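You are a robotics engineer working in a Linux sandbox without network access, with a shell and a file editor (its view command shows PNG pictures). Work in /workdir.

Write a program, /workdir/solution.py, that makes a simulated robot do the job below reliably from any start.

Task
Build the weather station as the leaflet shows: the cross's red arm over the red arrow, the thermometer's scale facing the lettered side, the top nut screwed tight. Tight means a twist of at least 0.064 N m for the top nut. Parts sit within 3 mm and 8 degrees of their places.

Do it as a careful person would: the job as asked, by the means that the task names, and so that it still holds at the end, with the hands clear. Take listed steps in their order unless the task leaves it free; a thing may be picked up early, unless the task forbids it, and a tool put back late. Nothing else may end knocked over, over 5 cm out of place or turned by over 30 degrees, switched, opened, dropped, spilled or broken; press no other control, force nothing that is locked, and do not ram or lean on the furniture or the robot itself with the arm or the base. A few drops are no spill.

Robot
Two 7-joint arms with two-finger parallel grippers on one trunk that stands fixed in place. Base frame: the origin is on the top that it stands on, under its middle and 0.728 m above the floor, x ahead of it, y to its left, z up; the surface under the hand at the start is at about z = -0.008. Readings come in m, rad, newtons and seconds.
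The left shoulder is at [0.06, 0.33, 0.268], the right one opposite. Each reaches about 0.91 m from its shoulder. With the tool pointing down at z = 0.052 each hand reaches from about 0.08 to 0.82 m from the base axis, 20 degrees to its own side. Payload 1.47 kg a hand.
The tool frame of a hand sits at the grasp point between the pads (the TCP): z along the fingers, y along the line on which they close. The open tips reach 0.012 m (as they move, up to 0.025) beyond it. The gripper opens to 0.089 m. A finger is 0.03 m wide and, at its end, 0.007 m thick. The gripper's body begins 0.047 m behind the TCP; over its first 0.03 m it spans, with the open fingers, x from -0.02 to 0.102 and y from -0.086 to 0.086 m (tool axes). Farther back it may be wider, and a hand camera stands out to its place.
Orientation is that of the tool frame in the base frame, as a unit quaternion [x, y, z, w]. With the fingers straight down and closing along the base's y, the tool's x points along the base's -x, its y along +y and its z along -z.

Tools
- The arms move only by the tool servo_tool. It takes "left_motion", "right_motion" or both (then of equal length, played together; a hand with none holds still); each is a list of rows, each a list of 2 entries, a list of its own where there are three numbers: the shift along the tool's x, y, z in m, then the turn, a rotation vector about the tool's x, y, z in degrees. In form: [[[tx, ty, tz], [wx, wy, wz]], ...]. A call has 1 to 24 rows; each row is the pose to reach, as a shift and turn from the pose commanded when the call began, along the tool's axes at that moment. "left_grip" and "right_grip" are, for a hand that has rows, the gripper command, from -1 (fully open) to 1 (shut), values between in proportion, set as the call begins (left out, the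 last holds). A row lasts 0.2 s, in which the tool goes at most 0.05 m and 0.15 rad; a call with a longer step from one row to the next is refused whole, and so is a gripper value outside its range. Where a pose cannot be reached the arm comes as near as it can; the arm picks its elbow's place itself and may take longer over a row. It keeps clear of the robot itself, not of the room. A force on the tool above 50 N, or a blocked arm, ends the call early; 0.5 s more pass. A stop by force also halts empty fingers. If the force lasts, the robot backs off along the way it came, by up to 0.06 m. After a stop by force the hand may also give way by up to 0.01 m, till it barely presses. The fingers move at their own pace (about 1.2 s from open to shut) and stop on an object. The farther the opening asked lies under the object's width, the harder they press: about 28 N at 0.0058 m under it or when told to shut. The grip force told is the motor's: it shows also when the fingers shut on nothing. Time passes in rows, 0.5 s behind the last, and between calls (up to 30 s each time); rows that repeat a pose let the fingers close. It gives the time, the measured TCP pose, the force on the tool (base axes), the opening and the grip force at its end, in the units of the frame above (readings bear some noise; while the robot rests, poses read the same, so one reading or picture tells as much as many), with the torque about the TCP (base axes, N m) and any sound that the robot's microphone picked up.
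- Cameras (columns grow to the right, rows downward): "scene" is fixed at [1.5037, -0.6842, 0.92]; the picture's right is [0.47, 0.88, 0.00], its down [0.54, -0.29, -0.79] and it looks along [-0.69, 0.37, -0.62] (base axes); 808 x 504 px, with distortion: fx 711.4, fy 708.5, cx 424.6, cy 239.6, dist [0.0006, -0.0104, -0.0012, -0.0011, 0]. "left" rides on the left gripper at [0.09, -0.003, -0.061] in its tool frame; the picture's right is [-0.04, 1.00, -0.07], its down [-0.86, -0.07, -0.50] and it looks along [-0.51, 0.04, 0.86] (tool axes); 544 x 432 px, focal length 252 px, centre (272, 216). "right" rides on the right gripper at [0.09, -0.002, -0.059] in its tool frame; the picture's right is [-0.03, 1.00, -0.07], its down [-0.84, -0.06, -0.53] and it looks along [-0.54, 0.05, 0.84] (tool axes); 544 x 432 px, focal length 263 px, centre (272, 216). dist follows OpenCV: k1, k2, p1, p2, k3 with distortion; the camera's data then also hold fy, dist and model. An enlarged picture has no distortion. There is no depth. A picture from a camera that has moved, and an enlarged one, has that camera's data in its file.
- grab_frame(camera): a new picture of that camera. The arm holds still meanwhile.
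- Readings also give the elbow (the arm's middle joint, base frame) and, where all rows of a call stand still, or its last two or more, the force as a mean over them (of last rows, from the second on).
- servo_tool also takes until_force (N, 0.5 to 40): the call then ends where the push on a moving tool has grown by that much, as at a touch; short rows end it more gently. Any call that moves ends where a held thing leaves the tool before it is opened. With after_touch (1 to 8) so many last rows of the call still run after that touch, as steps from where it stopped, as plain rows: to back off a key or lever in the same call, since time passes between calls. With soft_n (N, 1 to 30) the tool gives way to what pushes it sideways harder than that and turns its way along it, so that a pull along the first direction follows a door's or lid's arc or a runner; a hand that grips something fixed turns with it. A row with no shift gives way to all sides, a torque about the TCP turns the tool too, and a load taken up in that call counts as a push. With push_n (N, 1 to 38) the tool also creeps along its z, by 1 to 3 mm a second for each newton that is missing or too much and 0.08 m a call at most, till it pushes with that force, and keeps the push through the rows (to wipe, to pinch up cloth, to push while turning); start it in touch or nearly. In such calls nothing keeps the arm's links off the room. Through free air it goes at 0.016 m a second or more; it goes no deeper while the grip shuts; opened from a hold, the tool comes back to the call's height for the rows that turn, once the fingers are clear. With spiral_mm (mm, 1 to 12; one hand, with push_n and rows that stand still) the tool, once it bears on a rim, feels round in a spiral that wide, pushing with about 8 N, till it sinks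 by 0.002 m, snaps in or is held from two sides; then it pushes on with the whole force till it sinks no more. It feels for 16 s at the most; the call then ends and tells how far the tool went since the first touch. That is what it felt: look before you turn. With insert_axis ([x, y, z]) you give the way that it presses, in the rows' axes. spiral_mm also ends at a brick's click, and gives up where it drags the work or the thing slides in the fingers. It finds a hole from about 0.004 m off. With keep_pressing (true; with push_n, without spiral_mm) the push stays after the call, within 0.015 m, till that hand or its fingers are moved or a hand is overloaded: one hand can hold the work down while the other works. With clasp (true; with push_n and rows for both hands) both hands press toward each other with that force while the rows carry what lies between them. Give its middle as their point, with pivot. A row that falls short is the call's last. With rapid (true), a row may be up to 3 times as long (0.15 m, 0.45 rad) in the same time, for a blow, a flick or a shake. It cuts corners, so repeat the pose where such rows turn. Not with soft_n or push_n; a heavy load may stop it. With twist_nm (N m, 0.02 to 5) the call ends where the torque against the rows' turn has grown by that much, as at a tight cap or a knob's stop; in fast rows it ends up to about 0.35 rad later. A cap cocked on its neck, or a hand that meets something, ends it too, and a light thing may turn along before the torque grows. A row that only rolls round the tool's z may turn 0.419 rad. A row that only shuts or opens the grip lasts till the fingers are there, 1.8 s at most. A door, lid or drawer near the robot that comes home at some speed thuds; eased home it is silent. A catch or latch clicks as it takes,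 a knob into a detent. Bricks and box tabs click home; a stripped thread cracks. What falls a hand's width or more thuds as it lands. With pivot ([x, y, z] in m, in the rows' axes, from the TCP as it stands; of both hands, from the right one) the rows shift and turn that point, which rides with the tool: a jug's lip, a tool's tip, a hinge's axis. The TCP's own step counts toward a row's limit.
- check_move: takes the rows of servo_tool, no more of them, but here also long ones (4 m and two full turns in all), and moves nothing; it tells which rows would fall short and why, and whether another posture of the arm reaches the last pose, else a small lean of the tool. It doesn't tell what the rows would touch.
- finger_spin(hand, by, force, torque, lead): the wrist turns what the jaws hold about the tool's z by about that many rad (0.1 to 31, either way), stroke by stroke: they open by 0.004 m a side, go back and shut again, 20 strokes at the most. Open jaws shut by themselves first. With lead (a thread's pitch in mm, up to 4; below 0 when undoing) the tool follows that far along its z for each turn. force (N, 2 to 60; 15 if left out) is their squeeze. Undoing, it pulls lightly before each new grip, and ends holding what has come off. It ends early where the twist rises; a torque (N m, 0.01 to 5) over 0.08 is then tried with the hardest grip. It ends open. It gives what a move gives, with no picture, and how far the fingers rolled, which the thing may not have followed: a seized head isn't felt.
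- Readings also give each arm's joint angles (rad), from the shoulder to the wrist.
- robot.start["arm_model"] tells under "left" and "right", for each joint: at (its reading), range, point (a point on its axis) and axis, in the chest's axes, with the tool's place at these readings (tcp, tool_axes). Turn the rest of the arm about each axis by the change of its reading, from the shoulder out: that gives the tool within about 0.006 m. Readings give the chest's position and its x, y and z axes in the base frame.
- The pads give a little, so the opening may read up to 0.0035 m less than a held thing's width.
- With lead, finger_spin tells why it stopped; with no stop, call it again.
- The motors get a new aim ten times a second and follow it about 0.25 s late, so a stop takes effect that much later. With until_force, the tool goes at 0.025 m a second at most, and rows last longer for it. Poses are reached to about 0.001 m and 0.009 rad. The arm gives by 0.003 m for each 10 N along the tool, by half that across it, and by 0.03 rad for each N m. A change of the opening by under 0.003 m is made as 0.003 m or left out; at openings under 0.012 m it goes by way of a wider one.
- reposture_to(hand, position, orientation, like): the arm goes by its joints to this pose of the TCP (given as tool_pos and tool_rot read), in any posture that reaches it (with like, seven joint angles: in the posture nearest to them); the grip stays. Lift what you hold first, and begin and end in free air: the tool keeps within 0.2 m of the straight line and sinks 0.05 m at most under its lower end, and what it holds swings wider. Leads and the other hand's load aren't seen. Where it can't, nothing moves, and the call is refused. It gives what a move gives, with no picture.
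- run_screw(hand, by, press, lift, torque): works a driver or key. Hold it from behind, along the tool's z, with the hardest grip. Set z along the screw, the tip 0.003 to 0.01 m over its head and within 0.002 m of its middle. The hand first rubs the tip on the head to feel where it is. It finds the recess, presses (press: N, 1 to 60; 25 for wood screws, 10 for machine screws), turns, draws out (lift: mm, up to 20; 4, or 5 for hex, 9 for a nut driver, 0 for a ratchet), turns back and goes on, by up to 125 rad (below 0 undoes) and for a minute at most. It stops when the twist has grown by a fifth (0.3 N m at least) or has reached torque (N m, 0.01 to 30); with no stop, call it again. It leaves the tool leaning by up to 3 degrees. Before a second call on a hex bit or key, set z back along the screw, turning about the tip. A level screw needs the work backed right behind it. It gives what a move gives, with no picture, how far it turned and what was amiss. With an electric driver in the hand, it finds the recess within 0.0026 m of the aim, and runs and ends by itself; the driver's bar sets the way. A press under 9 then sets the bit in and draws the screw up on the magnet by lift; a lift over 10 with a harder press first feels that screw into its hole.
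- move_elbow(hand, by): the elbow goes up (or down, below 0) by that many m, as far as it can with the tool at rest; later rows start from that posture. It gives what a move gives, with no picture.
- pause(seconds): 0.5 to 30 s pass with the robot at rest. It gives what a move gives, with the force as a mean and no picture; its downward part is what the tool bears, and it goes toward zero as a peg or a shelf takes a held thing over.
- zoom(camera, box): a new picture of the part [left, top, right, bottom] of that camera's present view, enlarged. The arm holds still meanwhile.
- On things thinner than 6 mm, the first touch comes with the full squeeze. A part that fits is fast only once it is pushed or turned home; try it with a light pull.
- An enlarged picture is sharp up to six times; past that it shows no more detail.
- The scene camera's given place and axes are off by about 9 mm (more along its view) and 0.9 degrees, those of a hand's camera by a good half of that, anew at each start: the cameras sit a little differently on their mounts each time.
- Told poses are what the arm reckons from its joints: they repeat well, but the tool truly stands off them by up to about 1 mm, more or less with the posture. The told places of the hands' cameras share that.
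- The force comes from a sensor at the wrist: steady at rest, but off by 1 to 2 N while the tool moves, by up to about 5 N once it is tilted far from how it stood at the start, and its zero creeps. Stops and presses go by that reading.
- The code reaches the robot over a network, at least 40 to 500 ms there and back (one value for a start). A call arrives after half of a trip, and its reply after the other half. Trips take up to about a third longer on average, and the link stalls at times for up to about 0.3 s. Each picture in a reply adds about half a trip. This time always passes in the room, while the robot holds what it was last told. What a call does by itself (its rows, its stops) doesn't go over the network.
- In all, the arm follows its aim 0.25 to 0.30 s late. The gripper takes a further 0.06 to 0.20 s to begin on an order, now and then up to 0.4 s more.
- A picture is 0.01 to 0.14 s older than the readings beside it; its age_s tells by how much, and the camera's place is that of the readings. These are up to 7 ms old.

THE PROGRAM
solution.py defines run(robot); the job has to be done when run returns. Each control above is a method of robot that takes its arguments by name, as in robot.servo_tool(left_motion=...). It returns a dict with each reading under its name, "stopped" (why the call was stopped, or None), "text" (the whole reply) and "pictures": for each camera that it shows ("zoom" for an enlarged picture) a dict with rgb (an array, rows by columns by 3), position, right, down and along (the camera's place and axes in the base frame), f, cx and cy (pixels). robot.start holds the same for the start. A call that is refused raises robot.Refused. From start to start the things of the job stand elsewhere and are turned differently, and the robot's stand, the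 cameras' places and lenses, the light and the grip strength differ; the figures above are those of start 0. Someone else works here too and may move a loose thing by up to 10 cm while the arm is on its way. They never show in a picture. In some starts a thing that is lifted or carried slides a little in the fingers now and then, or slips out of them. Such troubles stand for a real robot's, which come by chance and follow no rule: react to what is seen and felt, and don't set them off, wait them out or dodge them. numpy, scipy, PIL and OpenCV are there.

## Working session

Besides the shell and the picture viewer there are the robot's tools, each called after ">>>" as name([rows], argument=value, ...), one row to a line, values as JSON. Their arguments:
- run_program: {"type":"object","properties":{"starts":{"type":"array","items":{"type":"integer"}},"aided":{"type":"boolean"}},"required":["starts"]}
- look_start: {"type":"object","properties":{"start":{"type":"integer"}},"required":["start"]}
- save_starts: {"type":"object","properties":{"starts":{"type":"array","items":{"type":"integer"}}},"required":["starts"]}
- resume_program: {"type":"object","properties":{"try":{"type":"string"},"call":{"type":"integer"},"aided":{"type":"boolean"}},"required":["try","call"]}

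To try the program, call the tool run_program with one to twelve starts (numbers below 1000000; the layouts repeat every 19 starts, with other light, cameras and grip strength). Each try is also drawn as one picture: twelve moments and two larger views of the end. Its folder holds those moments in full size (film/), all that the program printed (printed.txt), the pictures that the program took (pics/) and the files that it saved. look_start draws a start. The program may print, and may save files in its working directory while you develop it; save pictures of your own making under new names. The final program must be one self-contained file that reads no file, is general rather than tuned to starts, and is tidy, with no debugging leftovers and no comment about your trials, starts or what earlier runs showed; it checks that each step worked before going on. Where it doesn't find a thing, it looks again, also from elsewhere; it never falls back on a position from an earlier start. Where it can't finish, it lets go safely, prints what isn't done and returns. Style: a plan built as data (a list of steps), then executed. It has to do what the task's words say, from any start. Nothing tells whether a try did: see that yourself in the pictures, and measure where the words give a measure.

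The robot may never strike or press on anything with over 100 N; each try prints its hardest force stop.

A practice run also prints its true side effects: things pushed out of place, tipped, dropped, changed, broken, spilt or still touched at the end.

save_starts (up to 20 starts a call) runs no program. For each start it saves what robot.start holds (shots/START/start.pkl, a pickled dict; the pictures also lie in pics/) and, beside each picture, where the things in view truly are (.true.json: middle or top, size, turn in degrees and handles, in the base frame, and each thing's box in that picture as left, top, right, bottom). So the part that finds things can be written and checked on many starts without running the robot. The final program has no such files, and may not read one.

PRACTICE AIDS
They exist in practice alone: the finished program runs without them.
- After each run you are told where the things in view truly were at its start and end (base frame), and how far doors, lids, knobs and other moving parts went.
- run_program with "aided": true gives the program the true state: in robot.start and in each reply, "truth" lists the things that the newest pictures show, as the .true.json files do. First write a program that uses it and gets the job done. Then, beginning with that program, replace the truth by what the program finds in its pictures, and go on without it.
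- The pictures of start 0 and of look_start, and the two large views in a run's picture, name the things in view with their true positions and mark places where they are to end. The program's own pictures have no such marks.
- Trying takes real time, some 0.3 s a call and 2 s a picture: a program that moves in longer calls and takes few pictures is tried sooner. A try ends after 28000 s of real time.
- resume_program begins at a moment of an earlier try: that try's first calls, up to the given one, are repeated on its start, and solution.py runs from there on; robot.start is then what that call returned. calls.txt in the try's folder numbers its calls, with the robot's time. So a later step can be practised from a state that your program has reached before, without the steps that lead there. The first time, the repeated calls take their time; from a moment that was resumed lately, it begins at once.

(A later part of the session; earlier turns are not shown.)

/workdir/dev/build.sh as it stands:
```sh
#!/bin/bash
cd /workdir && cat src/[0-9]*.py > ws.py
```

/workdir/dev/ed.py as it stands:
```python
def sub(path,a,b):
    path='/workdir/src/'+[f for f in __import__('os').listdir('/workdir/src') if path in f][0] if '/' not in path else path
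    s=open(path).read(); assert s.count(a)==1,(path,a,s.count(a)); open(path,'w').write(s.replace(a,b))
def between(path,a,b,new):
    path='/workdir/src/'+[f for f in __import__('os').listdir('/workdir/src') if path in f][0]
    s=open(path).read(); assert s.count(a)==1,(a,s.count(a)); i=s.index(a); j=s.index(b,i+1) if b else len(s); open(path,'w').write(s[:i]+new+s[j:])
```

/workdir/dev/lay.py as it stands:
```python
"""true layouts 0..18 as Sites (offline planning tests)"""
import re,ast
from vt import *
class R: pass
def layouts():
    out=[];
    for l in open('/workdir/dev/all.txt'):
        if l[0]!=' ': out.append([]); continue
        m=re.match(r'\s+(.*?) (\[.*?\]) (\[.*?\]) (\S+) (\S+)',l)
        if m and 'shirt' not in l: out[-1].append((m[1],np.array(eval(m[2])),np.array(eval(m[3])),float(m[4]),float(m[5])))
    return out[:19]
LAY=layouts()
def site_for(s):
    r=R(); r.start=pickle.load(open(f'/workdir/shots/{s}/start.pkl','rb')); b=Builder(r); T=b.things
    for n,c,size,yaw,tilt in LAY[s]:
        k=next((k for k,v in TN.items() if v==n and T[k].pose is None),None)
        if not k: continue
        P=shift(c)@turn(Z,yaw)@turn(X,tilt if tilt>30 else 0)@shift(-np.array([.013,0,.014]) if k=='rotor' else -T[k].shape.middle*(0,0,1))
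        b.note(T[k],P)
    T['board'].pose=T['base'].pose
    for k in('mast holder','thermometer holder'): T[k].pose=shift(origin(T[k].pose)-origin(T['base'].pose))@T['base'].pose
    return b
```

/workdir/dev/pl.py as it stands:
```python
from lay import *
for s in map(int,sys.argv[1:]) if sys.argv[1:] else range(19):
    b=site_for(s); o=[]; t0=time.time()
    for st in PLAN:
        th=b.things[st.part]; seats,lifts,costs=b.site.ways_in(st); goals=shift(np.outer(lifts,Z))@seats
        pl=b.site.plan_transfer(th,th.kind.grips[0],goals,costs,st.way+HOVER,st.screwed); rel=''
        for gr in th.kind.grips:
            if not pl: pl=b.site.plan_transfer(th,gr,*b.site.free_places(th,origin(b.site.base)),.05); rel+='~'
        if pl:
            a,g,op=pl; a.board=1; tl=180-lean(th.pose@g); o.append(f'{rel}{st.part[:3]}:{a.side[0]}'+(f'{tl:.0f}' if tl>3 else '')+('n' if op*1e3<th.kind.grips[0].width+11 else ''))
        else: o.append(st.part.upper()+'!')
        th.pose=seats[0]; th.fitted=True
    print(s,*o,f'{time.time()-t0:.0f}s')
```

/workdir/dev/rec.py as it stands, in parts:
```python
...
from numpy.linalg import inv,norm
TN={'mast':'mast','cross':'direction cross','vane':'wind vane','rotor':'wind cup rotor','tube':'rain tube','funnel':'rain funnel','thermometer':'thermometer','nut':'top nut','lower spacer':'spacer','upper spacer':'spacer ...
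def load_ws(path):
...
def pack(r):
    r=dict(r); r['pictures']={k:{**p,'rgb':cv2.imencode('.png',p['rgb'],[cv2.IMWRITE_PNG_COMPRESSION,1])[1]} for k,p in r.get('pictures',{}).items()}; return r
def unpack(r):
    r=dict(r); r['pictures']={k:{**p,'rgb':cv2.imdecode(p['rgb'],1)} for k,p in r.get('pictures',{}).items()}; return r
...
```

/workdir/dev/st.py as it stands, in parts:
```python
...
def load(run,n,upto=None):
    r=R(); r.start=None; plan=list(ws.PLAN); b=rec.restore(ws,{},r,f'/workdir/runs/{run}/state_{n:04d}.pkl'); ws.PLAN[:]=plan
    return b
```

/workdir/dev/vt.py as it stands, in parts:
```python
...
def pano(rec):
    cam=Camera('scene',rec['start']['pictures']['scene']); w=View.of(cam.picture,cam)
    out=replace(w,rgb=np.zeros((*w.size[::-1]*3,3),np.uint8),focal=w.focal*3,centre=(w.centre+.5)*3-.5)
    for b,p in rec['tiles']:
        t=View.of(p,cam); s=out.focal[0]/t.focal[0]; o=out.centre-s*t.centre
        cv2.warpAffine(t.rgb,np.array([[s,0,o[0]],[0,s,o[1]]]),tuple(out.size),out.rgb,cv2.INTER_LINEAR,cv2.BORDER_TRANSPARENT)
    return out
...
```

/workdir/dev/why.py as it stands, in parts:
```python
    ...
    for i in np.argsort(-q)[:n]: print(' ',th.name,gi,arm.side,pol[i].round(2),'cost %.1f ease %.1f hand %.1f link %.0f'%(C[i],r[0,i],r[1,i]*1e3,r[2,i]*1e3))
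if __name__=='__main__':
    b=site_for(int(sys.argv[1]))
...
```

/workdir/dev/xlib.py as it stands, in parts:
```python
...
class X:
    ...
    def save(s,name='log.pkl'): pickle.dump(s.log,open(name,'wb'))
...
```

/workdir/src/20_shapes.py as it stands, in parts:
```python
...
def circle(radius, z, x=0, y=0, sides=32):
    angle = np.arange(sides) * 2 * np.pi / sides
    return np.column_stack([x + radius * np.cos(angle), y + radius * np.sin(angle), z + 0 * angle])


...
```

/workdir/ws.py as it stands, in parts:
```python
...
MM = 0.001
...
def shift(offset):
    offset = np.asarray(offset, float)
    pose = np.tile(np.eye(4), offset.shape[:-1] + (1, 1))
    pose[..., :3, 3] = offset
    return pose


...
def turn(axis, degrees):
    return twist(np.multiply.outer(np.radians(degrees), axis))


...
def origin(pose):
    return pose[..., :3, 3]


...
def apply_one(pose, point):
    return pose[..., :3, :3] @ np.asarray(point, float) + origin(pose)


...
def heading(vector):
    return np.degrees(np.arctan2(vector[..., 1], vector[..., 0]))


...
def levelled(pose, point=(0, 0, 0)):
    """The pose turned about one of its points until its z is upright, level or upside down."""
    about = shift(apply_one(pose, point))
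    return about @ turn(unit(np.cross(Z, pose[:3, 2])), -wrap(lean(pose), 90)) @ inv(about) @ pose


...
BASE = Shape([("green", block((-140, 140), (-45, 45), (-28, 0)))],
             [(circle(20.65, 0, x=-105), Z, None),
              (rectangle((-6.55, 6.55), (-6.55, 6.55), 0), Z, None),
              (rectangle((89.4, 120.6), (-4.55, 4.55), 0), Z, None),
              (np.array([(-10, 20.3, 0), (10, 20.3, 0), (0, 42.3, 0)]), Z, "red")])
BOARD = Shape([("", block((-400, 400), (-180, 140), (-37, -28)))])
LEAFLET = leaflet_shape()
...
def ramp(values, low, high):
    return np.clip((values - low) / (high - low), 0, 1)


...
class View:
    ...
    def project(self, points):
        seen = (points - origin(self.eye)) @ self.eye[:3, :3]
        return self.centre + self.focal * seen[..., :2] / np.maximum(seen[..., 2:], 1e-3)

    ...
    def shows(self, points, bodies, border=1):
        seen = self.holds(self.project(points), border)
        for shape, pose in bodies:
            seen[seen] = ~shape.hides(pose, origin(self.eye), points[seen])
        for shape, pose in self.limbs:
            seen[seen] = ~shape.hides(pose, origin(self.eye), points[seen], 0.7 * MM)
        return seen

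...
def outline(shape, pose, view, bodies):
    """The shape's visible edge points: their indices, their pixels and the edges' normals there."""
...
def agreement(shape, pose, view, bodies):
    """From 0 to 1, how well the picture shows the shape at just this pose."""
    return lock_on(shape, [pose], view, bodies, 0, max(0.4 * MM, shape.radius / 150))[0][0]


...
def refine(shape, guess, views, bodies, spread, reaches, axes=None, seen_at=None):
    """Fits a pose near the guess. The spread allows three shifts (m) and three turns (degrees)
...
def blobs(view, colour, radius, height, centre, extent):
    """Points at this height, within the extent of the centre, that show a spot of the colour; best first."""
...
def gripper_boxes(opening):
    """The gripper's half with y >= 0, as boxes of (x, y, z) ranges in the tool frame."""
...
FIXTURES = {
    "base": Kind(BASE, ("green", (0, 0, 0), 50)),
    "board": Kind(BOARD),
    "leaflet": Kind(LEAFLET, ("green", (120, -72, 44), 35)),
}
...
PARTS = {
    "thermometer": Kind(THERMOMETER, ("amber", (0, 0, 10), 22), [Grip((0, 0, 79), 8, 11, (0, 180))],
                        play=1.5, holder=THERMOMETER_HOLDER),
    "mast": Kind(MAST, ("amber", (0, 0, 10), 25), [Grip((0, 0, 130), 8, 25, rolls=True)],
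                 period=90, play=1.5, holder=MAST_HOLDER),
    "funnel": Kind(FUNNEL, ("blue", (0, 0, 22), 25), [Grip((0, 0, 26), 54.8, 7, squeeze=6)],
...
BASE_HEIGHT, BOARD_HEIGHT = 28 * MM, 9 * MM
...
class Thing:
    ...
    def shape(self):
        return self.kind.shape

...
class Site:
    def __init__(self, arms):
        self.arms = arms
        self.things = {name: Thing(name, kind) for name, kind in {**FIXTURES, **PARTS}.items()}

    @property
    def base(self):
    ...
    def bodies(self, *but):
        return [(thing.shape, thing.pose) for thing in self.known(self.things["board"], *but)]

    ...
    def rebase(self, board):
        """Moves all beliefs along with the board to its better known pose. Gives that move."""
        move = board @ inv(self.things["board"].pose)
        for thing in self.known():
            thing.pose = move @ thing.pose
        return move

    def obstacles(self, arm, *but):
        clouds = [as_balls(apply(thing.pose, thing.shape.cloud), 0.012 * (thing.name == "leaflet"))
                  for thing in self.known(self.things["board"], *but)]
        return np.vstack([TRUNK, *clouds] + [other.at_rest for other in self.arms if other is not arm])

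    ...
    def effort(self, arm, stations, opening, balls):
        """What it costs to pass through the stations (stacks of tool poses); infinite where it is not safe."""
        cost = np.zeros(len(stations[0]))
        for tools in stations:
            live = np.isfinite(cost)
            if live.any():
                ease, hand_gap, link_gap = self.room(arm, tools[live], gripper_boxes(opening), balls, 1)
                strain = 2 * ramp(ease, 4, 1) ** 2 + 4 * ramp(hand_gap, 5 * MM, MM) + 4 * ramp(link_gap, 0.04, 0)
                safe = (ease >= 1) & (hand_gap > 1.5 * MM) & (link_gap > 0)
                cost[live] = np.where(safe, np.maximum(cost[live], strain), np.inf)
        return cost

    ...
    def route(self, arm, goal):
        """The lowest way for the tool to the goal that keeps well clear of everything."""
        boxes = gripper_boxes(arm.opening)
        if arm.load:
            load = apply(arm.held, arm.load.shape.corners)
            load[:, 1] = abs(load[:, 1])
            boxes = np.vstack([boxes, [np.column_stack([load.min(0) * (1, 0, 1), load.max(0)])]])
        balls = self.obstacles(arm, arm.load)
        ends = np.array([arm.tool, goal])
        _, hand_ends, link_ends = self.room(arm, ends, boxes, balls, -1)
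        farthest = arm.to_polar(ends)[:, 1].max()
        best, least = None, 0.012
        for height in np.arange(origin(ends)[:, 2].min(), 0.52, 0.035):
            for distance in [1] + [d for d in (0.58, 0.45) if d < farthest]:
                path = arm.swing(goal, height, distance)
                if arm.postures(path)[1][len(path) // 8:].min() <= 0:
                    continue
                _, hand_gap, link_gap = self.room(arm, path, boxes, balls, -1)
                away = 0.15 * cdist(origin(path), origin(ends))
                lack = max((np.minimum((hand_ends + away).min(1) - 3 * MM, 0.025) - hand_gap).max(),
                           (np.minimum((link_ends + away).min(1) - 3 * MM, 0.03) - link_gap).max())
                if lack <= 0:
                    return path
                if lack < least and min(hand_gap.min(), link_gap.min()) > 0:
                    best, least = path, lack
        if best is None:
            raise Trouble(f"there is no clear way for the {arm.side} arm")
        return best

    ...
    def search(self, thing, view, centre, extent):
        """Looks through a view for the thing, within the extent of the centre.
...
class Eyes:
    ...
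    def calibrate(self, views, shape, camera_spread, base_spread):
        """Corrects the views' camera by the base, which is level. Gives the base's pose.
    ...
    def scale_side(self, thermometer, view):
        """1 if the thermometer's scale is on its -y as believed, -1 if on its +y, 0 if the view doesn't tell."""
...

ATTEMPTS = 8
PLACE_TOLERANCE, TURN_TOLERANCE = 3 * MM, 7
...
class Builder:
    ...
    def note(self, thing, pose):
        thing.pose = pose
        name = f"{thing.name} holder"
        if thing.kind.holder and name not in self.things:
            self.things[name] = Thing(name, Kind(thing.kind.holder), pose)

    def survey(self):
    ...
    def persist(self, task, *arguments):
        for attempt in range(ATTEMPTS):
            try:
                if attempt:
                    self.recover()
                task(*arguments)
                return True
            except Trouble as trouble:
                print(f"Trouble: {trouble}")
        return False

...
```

```bash
cd /workdir/dev && cat > e1.py <<'E'
from ed import *
sub('60_site','0.012 * (thing.name == "leaflet")','7 * MM * (thing.name == "leaflet")')
sub('60_site','''for name, kind in {**FIXTURES, **PARTS}.items()}
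''','''for name, kind in {**FIXTURES, **PARTS}.items()}
        self.daring = 0     # from 0 to 1: how much of their safety margins the arms give up
''')
sub('60_site','gripper_boxes(opening), balls, 1)','gripper_boxes(opening), balls, 1 - self.daring / 2)')
sub('60_site','safe = (ease >= 1) & (hand_gap > 1.5 * MM) & (link_gap > 0)','safe = (hand_gap > (1.5 - 1.4 * self.daring) * MM) & (link_gap > -8 * MM * self.daring)')
sub('60_site','best, least = None, 0.012\n','best, least = None, 0.012 + 0.02 * self.daring\n')
sub('60_site','min(hand_gap.min(), link_gap.min()) > 0:','min(3 * hand_gap.min(), link_gap.min()) > -8 * MM * self.daring:')
sub('80_b','''        for attempt in range(ATTEMPTS):
            try:''','''        for attempt in range(ATTEMPTS):
            self.site.daring = ramp(attempt, 1, 4)
            try:''')
sub('80_b','ATTEMPTS = 8','ATTEMPTS = 12')
E
PYTHONPATH=. python e1.py && bash build.sh; (python pl.py 0 4 9 12 14 > /tmp/a.txt & python sv.py '016*' > /tmp/b.txt; wait; cat /tmp/a.txt /tmp/b.txt)
```

```text
0 mas:r cro:l low:r van:l upp:r ~~~~rot:r20n ~nut:l10 tub:l fun:r20 ~the:l10 10s
4 mas:r cro:r low:l ~~van:r20n upp:r rot:r nut:r tub:l40 fun:l the:r 7s
9 mas:r cro:r low:r van:r20 upp:r rot:r ~nut:r20 tub:r fun:r the:r 6s
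12 mas:r cro:r low:r ~~van:r20n upp:r rot:r nut:r tub:r fun:r the:r 5s
14 mas:r cro:r low:r ~~van:r20n upp:r rot:r nut:r tub:r fun:r the:r 5s
010s0 base0.97 lea.73X .69X the.92/1 mas.91 fun.92 rot.96 van.94 cro.92 tub nut.97 low.96 upp.96 .69X 12s
010s1 base0.97 lea.93 .67X the.96/1 mas.93 fun.97 rot.97 van.96 cro.95 tub.79 nut.96 low.94 upp.96 10s
010s2 base0.96 lea.88 the.96/1 mas.92 fun.95 rot.95 van.95 cro.95 tub.86 nut.95 low.96 upp.95 8s
010s3 base0.85 lea.96 .63X the.93/1 mas.92 fun.95 rot.98 van.95 cro.83 tub.84 nut.98 low.94 .63X upp.97 .63X 8s
010s4 base0.88 lea.96 the.95/1 mas.89 fun.95 rot.97 van.94 cro.95 tub.83 nut.96 low.96 upp.95 6s
010s5 base0.97 lea.96 the.96/1 mas.91 fun.95 rot.97 van.96 cro.95 tub.85 .85 nut.97 low.95 upp.96 6s
010s6 base0.80 lea.95 .64X the.95/1 mas.89 fun.95 rot.96 .65X van.95 cro.95 tub.80 nut.96 low.96 upp.96 6s
010s7 base0.95 lea.97 the.95/1 mas.95 fun.98 rot.98 van.95 cro.94 tub.76 .76 nut.98 low.96 upp.88 .70X 10s
010s8 base0.97 lea.96 .70X the.94/1 mas.92 fun.97 rot.88 van.94 cro.92 tub.87 nut.97 low.96 upp.96 8s
010s9 base0.93 lea.81 .68X the.96/1 mas.91 fun.97 rot.95 van.94 cro.95 tub.81 nut.95 low.94 upp.95 .71X 7s
s/016_start1 base0.97 lea.94 .68X the.96/1 mas.94 fun.96 rot.96 van.96 cro.95 tub.77 nut.97 low.94 upp.96 6s
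/016_start12 base0.98 lea.73X .69X the.94/1 mas.90 fun.99 rot.97 van.95 cro.90 tub nut.97 low.96 upp.86 .76X 10s
/016_start16 base0.97 lea.96 .63X the.96/1 mas.92 fun.95 rot.96 van.95 cro.96 .63X tub.83 nut.96 low.95 upp.96 8s
s/016_start9 base0.93 lea.85 .69X the.96/1 mas.92 fun.97 rot.95 van.94 cro tub.79 nut.94 low.94 upp.95 .71X 8s
```

```bash
cd /workdir/dev && cat > sv.py <<'E'
"""survey test on the 010 panoramas and recorded runs"""
import sys,glob; from lay import *
import rec
def sources(pats):
    for pat in pats:
        for d in sorted(glob.glob('/workdir/runs/'+pat)):
            tag=d.split('/')[-1].replace('_start','s')
            if tag.startswith('010'):
                r=pickle.load(open(d+'/survey.pkl','rb')); yield tag,r['start'],[p for _,p in r['tiles']],r['scene']['truth']+r['start']['truth']; continue
            Rr=pickle.load(open(d+'/rec_000.pkl','rb')); z=[rec.unpack(x[2]) for x in Rr if x[0]=='zoom'][:9]
            yield tag,rec.unpack(Rr[0][2]),[x['pictures']['zoom'] for x in z],[t for x in Rr[:30] if not isinstance(x[2],str) for t in x[2].get('truth',[])]
def setup(start,tiles,T):
    r=R(); r.start=start; b=Builder(r); v=pano(dict(start=start,tiles=[(0,t) for t in tiles]))
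    f=b.site.search(b.things['base'],v,np.array([.45,0,0]),.7)
    b.things['base'].pose=b.things['board'].pose=levelled(f[0][1]); b.site.rebase(b.eyes.calibrate([v],BASE+BOARD,(.009,.9),(.02,2)))
    tb=[t for t in T if t['name']==TN['base']]; off=np.array(tb[0]['centre'])-b.things['base'].middle if tb else 0
    return b,v,off,f[0][0]
if __name__=='__main__':
  for tag,start,tiles,T in sources(sys.argv[1].split(',')):
    t0=time.time(); b,v,off,sc=setup(start,tiles,T); o=[f'base{sc:.2f}']
    for th in list(b.things.values()):
        if th.pose is None and (len(sys.argv)<3 or th.name in sys.argv[2:]):
            f=b.site.search(th,v,origin(b.site.base)-BASE_HEIGHT*Z,.65)
            def good(p): return any(norm((apply_one(p,th.shape.middle)+off-t['centre'])[:2])<(.035 if th.name in('leaflet','rotor') else .02) for t in T if t['name']==TN[th.name])
            o.append(th.name[:3]+' '.join(f'{s:.2f}'[1:]+('' if good(p) else 'X') for s,p in f[:2]))
            if f and good(f[0][1]):
                b.note(th,f[0][1])
                if th.name=='thermometer': o[-1]+='/%d'%b.eyes.scale_side(th,v)
                if th.name=='leaflet':
                    t=[t for t in T if t['name']=='leaflet'][0]; o[-1]+=str(((apply_one(th.pose,th.shape.middle*Z)+off-t['centre'])*1e3).round().astype(int))
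    print(tag,*o,f'{time.time()-t0:.0f}s')
E
cat > t1.py <<'E'
from sv import *
ims=[]
for tag,start,tiles,T in sources(['010_start0','016_start12','016_start9']):
    b,v,off,_=setup(start,tiles,T); th=b.things['leaflet']; c=origin(b.site.base)-BASE_HEIGHT*Z
    f=b.site.search(th,v,c,.65); t=[t for t in T if t['name']=='leaflet'][0]; P=shift(t['centre']-off)@turn(Z,t['yaw'])@shift(-LEAFLET.middle*Z)
    P=refine(LEAFLET,P,[v],[],(.01,.01,.0005,.3,.3,5),(.02,.01,.004))
    im=v.rgb.copy()
    for pose,col in ((f[0][1],(255,0,255)),(P,(0,255,255))):
        for u in outline(LEAFLET,pose,v,[])[1]: cv2.circle(im,tuple(u.astype(int)),4,col,-1)
    sp=blobs(v,'green',.035,c[2]+.044,c,.65); sp=sp[v.shows(sp,b.site.bodies(th))]
    for i,u in enumerate(v.project(sp)): cv2.putText(im,str(i),tuple(u.astype(int)),0,2,(255,255,0),4)
    print(tag,agreement(LEAFLET,P,v,b.site.bodies(th)),len(sp)); ims.append(cv2.resize(im,(640,400),interpolation=cv2.INTER_AREA))
Image.fromarray(np.hstack(ims)).save('v.png')
for s in range(19):
    b=site_for(s); P=inv(b.site.base)@b.things['leaflet'].pose; print(s,(origin(P)[:2]*1e3).astype(int),round(heading(P[:3,0])),end='; ')
E
python t1.py
```

```text
010s0 0.9567102307722078 26
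016s12 0.9072333788108695 23
016s9 0.850180097116555 16
0 [ 12 283] 0; 1 [ 68 273] -2; 2 [ 32 299] -9; 3 [-50 292] 8; 4 [-11 322] -8; 5 [ 60 307] -1; 6 [-11 307] -3; 7 [-51 279] 1; 8 [  0 266] -1; 9 [ 18 258] 0; 10 [-20 291] 8; 11 [ -5 320] 17; 12 [102 289] -7; 13 [ 26 308] 11; 14 [-56 281] 3; 15 [ 64 283] -3; 16 [-60 298] 2; 17 [ 64 281] 0; 18 [ 61 295] 4; 
```

View /workdir/dev/v.png

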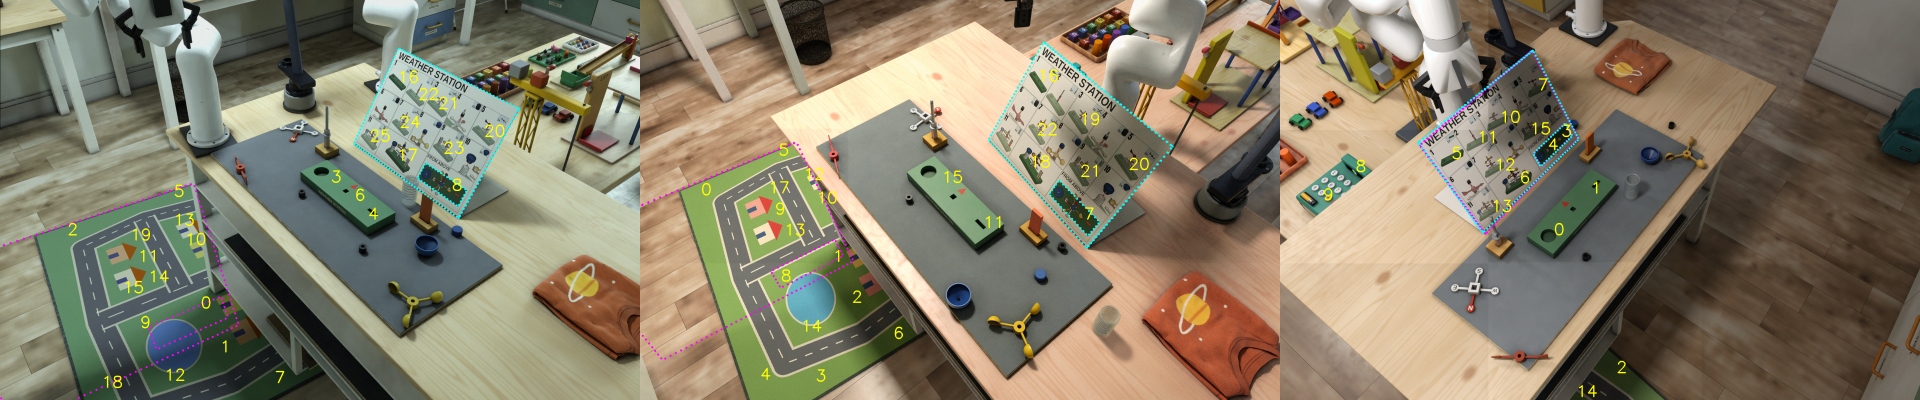

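```bash
cd /workdir && ls . dev src runs | head -120 && wc -l src/*
```

```text
.:
__pycache__
dev
pics
runs
shots
solution.py
src
start0
ws.py

dev:
__pycache__
all.txt
build.sh
cal.py
cal1.py
cal16l.npy
cal16r.npy
cal16s.npy
cs.py
dim.py
e1.py
ed.py
ev.py
exp3.py
exp4.py
exp5.py
lay.py
leaf.png
lf.py
lg.sh
m0.png
m12.png
m18.png
m6.png
meas.py
mont.py
mv.py
parts.png
pl.py
rec.py
relog.py
rp.py
scenecorr.pkl
sh.py
st.py
sv.py
t1.py
t2.py
t3.py
t4.py
t5.py
v.png
v2.png
vt.py
why.py
wrapper.py
xlib.py

runs:
002_start15
003_start15
005_start16
006_start16
007_start16
008_start16
009_start16
010_start0
010_start1
010_start2
010_start3
010_start4
010_start5
010_start6
010_start7
010_start8
010_start9
011_start16
012_start16
012_start3
012_start4
013_start0
013_start16
013_start3
013_start4
014_start0
014_start1
014_start16
014_start3
015_start0
015_start1
015_start16
015_start3
016_start1
016_start12
016_start16
016_start9
017_start16
017_start9

src:
00_head.py
10_geometry.py
20_shapes.py
30_vision.py
40_arm.py
50_plan.py
60_site.py
70_eyes.py
80_builder.py
   14 src/00_head.py
   78 src/10_geometry.py
  167 src/20_shapes.py
  266 src/30_vision.py
  288 src/40_arm.py
  126 src/50_plan.py
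  301 src/60_site.py
  145 src/70_eyes.py
  388 src/80_builder.py
 1773 total
```

```bash
cd /workdir && cat src/70_eyes.py
```

```text
# ---------------------------------------------------------------------------
# The eyes: taking pictures, and correcting beliefs by them.
# ---------------------------------------------------------------------------

FINE = (3 * MM, 1.5 * MM, 0.8 * MM, 0.6 * MM)


class Eyes:
    def __init__(self, link, site):
        self.link, self.site = link, site
        self.scene = Camera("scene", link.readings["pictures"]["scene"])

    def outlook(self, camera):
        """The camera's whole view as it stands now, but with no new picture."""
        view = View.of(camera.picture, camera)
        for arm in self.site.arms:
            view.limbs.append((gripper_shape(round(arm.opening, 3)), arm.tool))
            if arm.camera is camera:
                view.told = arm.tool @ arm.mount
            else:
                view.limbs.append((Balls(arm.link_balls(arm.joints[None])[0]), np.eye(4)))
        return view

    def zoom(self, whole, low, high):
        box = np.round(np.clip([low, high], 0, whole.size)).astype(int).ravel().tolist()
        picture = self.link.call("zoom", camera=whole.camera.name, box=box)["pictures"]["zoom"]
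        return View.of(picture, whole.camera, whole.limbs)

    def look(self, camera, points, border):
        """A new picture of some points, with a border in metres."""
        whole = self.outlook(camera)
        pixels, margin = whole.project(points), border / whole.grain(points.mean(0))
        low, high = np.clip([pixels.min(0) - margin, pixels.max(0) + margin], 0, whole.size)
        size = whole.size * np.clip(((high - low) / whole.size).max(), 1 / 6, 1)
        low = np.clip((low + high - size) / 2, 0, whole.size - size)
        return self.zoom(whole, low, low + size)

    def panorama(self, camera, tiles):
        """A new picture of the camera's whole view, put together from tiles x tiles enlarged ones."""
        whole = self.outlook(camera)
        wide = replace(whole, rgb=np.zeros((*whole.size[::-1] * tiles, 3), np.uint8),
                       focal=whole.focal * tiles, centre=(whole.centre + 0.5) * tiles - 0.5)
        for cell in np.ndindex(tiles, tiles):
            low = whole.size * cell / tiles
            tile = self.zoom(whole, low - whole.size / 130, low + whole.size * (1 / tiles + 1 / 130))
            scale = wide.focal / tile.focal
            cv2.warpAffine(tile.rgb, np.column_stack([np.diag(scale), wide.centre - scale * tile.centre]),
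                           tuple(wide.size), wide.rgb, cv2.INTER_LINEAR, cv2.BORDER_TRANSPARENT)
            wide.told = tile.told
        return wide

    def calibrate(self, views, shape, camera_spread, base_spread):
        """Corrects the views' camera by the base, which is level. Gives the base's pose.
        The spreads are a shift (m) and a turn (degrees) each."""
        base, bodies = self.site.base, self.site.bodies(self.site.things["base"])
        spread = np.repeat([camera_spread[0], np.radians(camera_spread[1]), base_spread[0], 0, np.radians(base_spread[1])],
                           (3, 3, 3, 2, 1))
        poses = []
        for view in views:
            score, pose = lock_on(BASE, list(base @ turn(Z, np.arange(-3, 4))), view, bodies, 0.04, 2 * MM)[0]
            if score < 0.3:
                raise Trouble(f"the {view.camera.name} camera does not show the base")
            poses.append(refine(shape, pose, [view], bodies, (0.01, 0.01, 0.01, 1, 1, 1), (8 * MM, 4 * MM, 2 * MM)))

        def place(x, view):
            return view.eye @ inv(view.told @ nudge(x[:6] * spread[:6])) @ base @ nudge(x[6:] * spread[6:])

        x = fit(shape, views, place, 12, bodies, (2 * MM, 2 * MM, 1.5 * MM, MM), 100, poses) * spread
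        camera, base = views[0].camera, base @ nudge(x[6:])
        camera.correction = nudge(x[:6])
        samples = []
        for view in views:
            points = apply(base, BOARD.skin[BOARD.normal[:, 2] > 0.9])
            u, v = np.round(view.project(points[view.shows(points, [(BASE, base)])])).astype(int).T
            samples.append(view.rgb[v, u])
        camera.grey = np.median(np.vstack(samples), axis=0)
        return base

    def track(self, thing, guess, views, span):
        """Follows a loose thing that lies within the span of the guess in the last view.
        It is taken to rest flat on the ground unless it clearly doesn't. Gives (agreement, pose)."""
        shape, view, bodies = thing.shape, views[-1], self.site.bodies(thing)
        about = shift(apply_one(guess, shape.middle))
        turning = thing.kind.period > 0 or 10 < lean(guess) < 170
        guesses = about @ turn(Z, np.arange(-12, 13, 4) if turning else [0]) @ inv(about) @ guess
        locked = lock_on(shape, list(guesses), view, bodies, span, max(shape.radius / 60, 0.6 * MM))[0][1]
        free = refine(shape, locked, [view], bodies, (0.01, 0.01, 0.004, 3, 3, 5 * turning), FINE[:2])
        free = refine(shape, free, views, bodies, (0.005, 0.005, 0.005, 6, 6, 3 * turning), FINE)
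        found = [(agreement(shape, free, view, bodies) - 0.06, free)]
        for pose in (locked, free):
            whole = thing.kind.packed if lean(pose) < 20 else shape
            pose = self.site.laid(whole, levelled(pose, shape.middle), shape.middle, view)
            pose = refine(shape, pose, views, bodies, (0.005, 0.005, 0.0004, *[thing.kind.play] * 2, 3 * turning), FINE)
            found.append((agreement(shape, pose, view, bodies), pose))
        return max(found, key=by_score)

    def track_seated(self, thing, seat, view):
        """Follows a part that should be at the height of its seat. Gives (agreement, pose)."""
        shape, bodies = thing.shape, self.site.bodies(thing)
        guesses = seat @ turn(Z, np.arange(-24, 25, 4) if thing.kind.period else [0])
        pose = lock_on(shape, list(guesses), view, bodies, 0.015, max(shape.radius / 60, 0.6 * MM))[0][1]
        pose = refine(shape, pose, [view], bodies, (0.003, 0.003, 0.0001, 1, 1, 5 * (thing.kind.period > 0)), FINE)
        return agreement(shape, pose, view, bodies), pose

    def track_load(self, arm, views):
        """Finds how the arm's upright load sits between the pads. It is taken not to have slid unless it clearly has.
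        Gives (agreement, pose in the tool's frame)."""
        shape, pinch, view = arm.load.shape, np.multiply(arm.grip.point, MM), views[0]
        tool = view.told @ inv(arm.mount)
        guess = tool @ arm.held
        axes = shift(apply_one(guess, pinch)) @ turn(Z, heading(tool[:3, 1]) - 90)
        roll = 8 if arm.grip.rolls else 0
        turned = lock_on(shape, list(guess @ turn(Z, np.arange(-roll, roll + 1, 2))), view, [], 0.003, 0.5 * MM)[0][1]
        steady = refine(shape, guess, views, [], (0.002, 0.001, 0, 0.1, 0.3, roll), FINE[1:], axes, turned)
        found = [(agreement(shape, steady, view, []), steady)]
        drops, swings = block(np.arange(-24, 7, 3) * MM, range(-20, 21, 4)).T
        guesses = shift(np.outer(drops, Z)) @ axes @ turn(Y, swings) @ inv(axes) @ guess
        for _, pose in lock_on(shape, list(guesses), view, [], 0.015, 0.6 * MM)[:3]:
            pose = refine(shape, pose, views, [], (0.002, 0.001, 0.002, 0.1, 2, roll), FINE, axes)
            sideways = abs(apply_one(inv(axes) @ pose, pinch)[0])
            found.append((agreement(shape, pose, view, []) - 0.04 - 0.06 * ramp(sideways, MM, 3 * MM), pose))
        score, pose = max(found, key=by_score)
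        return score, inv(tool) @ pose

    def track_socket(self, thing, views, arm):
        """Corrects the pose of the base, or of a thing that stands in it with a little play, past the arm's load."""
        tilt = 0.1 if thing.name == "base" else 1
        spread = (0.001, 0.001, 0.0004, tilt, tilt, 3 * tilt * (thing.kind.period > 0))
        views = [replace(view, limbs=[*view.limbs, (arm.load.shape, view.told @ inv(arm.mount) @ arm.held)])
                 for view in views]
        bodies = self.site.bodies(thing, arm.load)
        return refine(thing.shape, thing.pose, views, bodies, spread, (5 * MM, *FINE), thing.pose)

    def scale_side(self, thermometer, view):
        """1 if the thermometer's scale is on its -y as believed, -1 if on its +y, 0 if the view doesn't tell."""
        facing = unit(apply_one(inv(thermometer.pose), origin(view.eye)) - THERMOMETER.middle)[1]
        face = apply(thermometer.pose, block(range(-8, 9, 2), [4 * np.sign(facing)], range(35, 76, 4)) * MM)
        face = face[view.shows(face, self.site.bodies(thermometer))]
        if abs(facing) < 0.25 or len(face) < 40:
            return 0
        u, v = np.round(view.project(face)).astype(int).T
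        plain = view.likeness("orange")[v, u].mean()
        return int(np.sign(facing)) * (int(plain > 0.6) - int(plain < 0.25))
```

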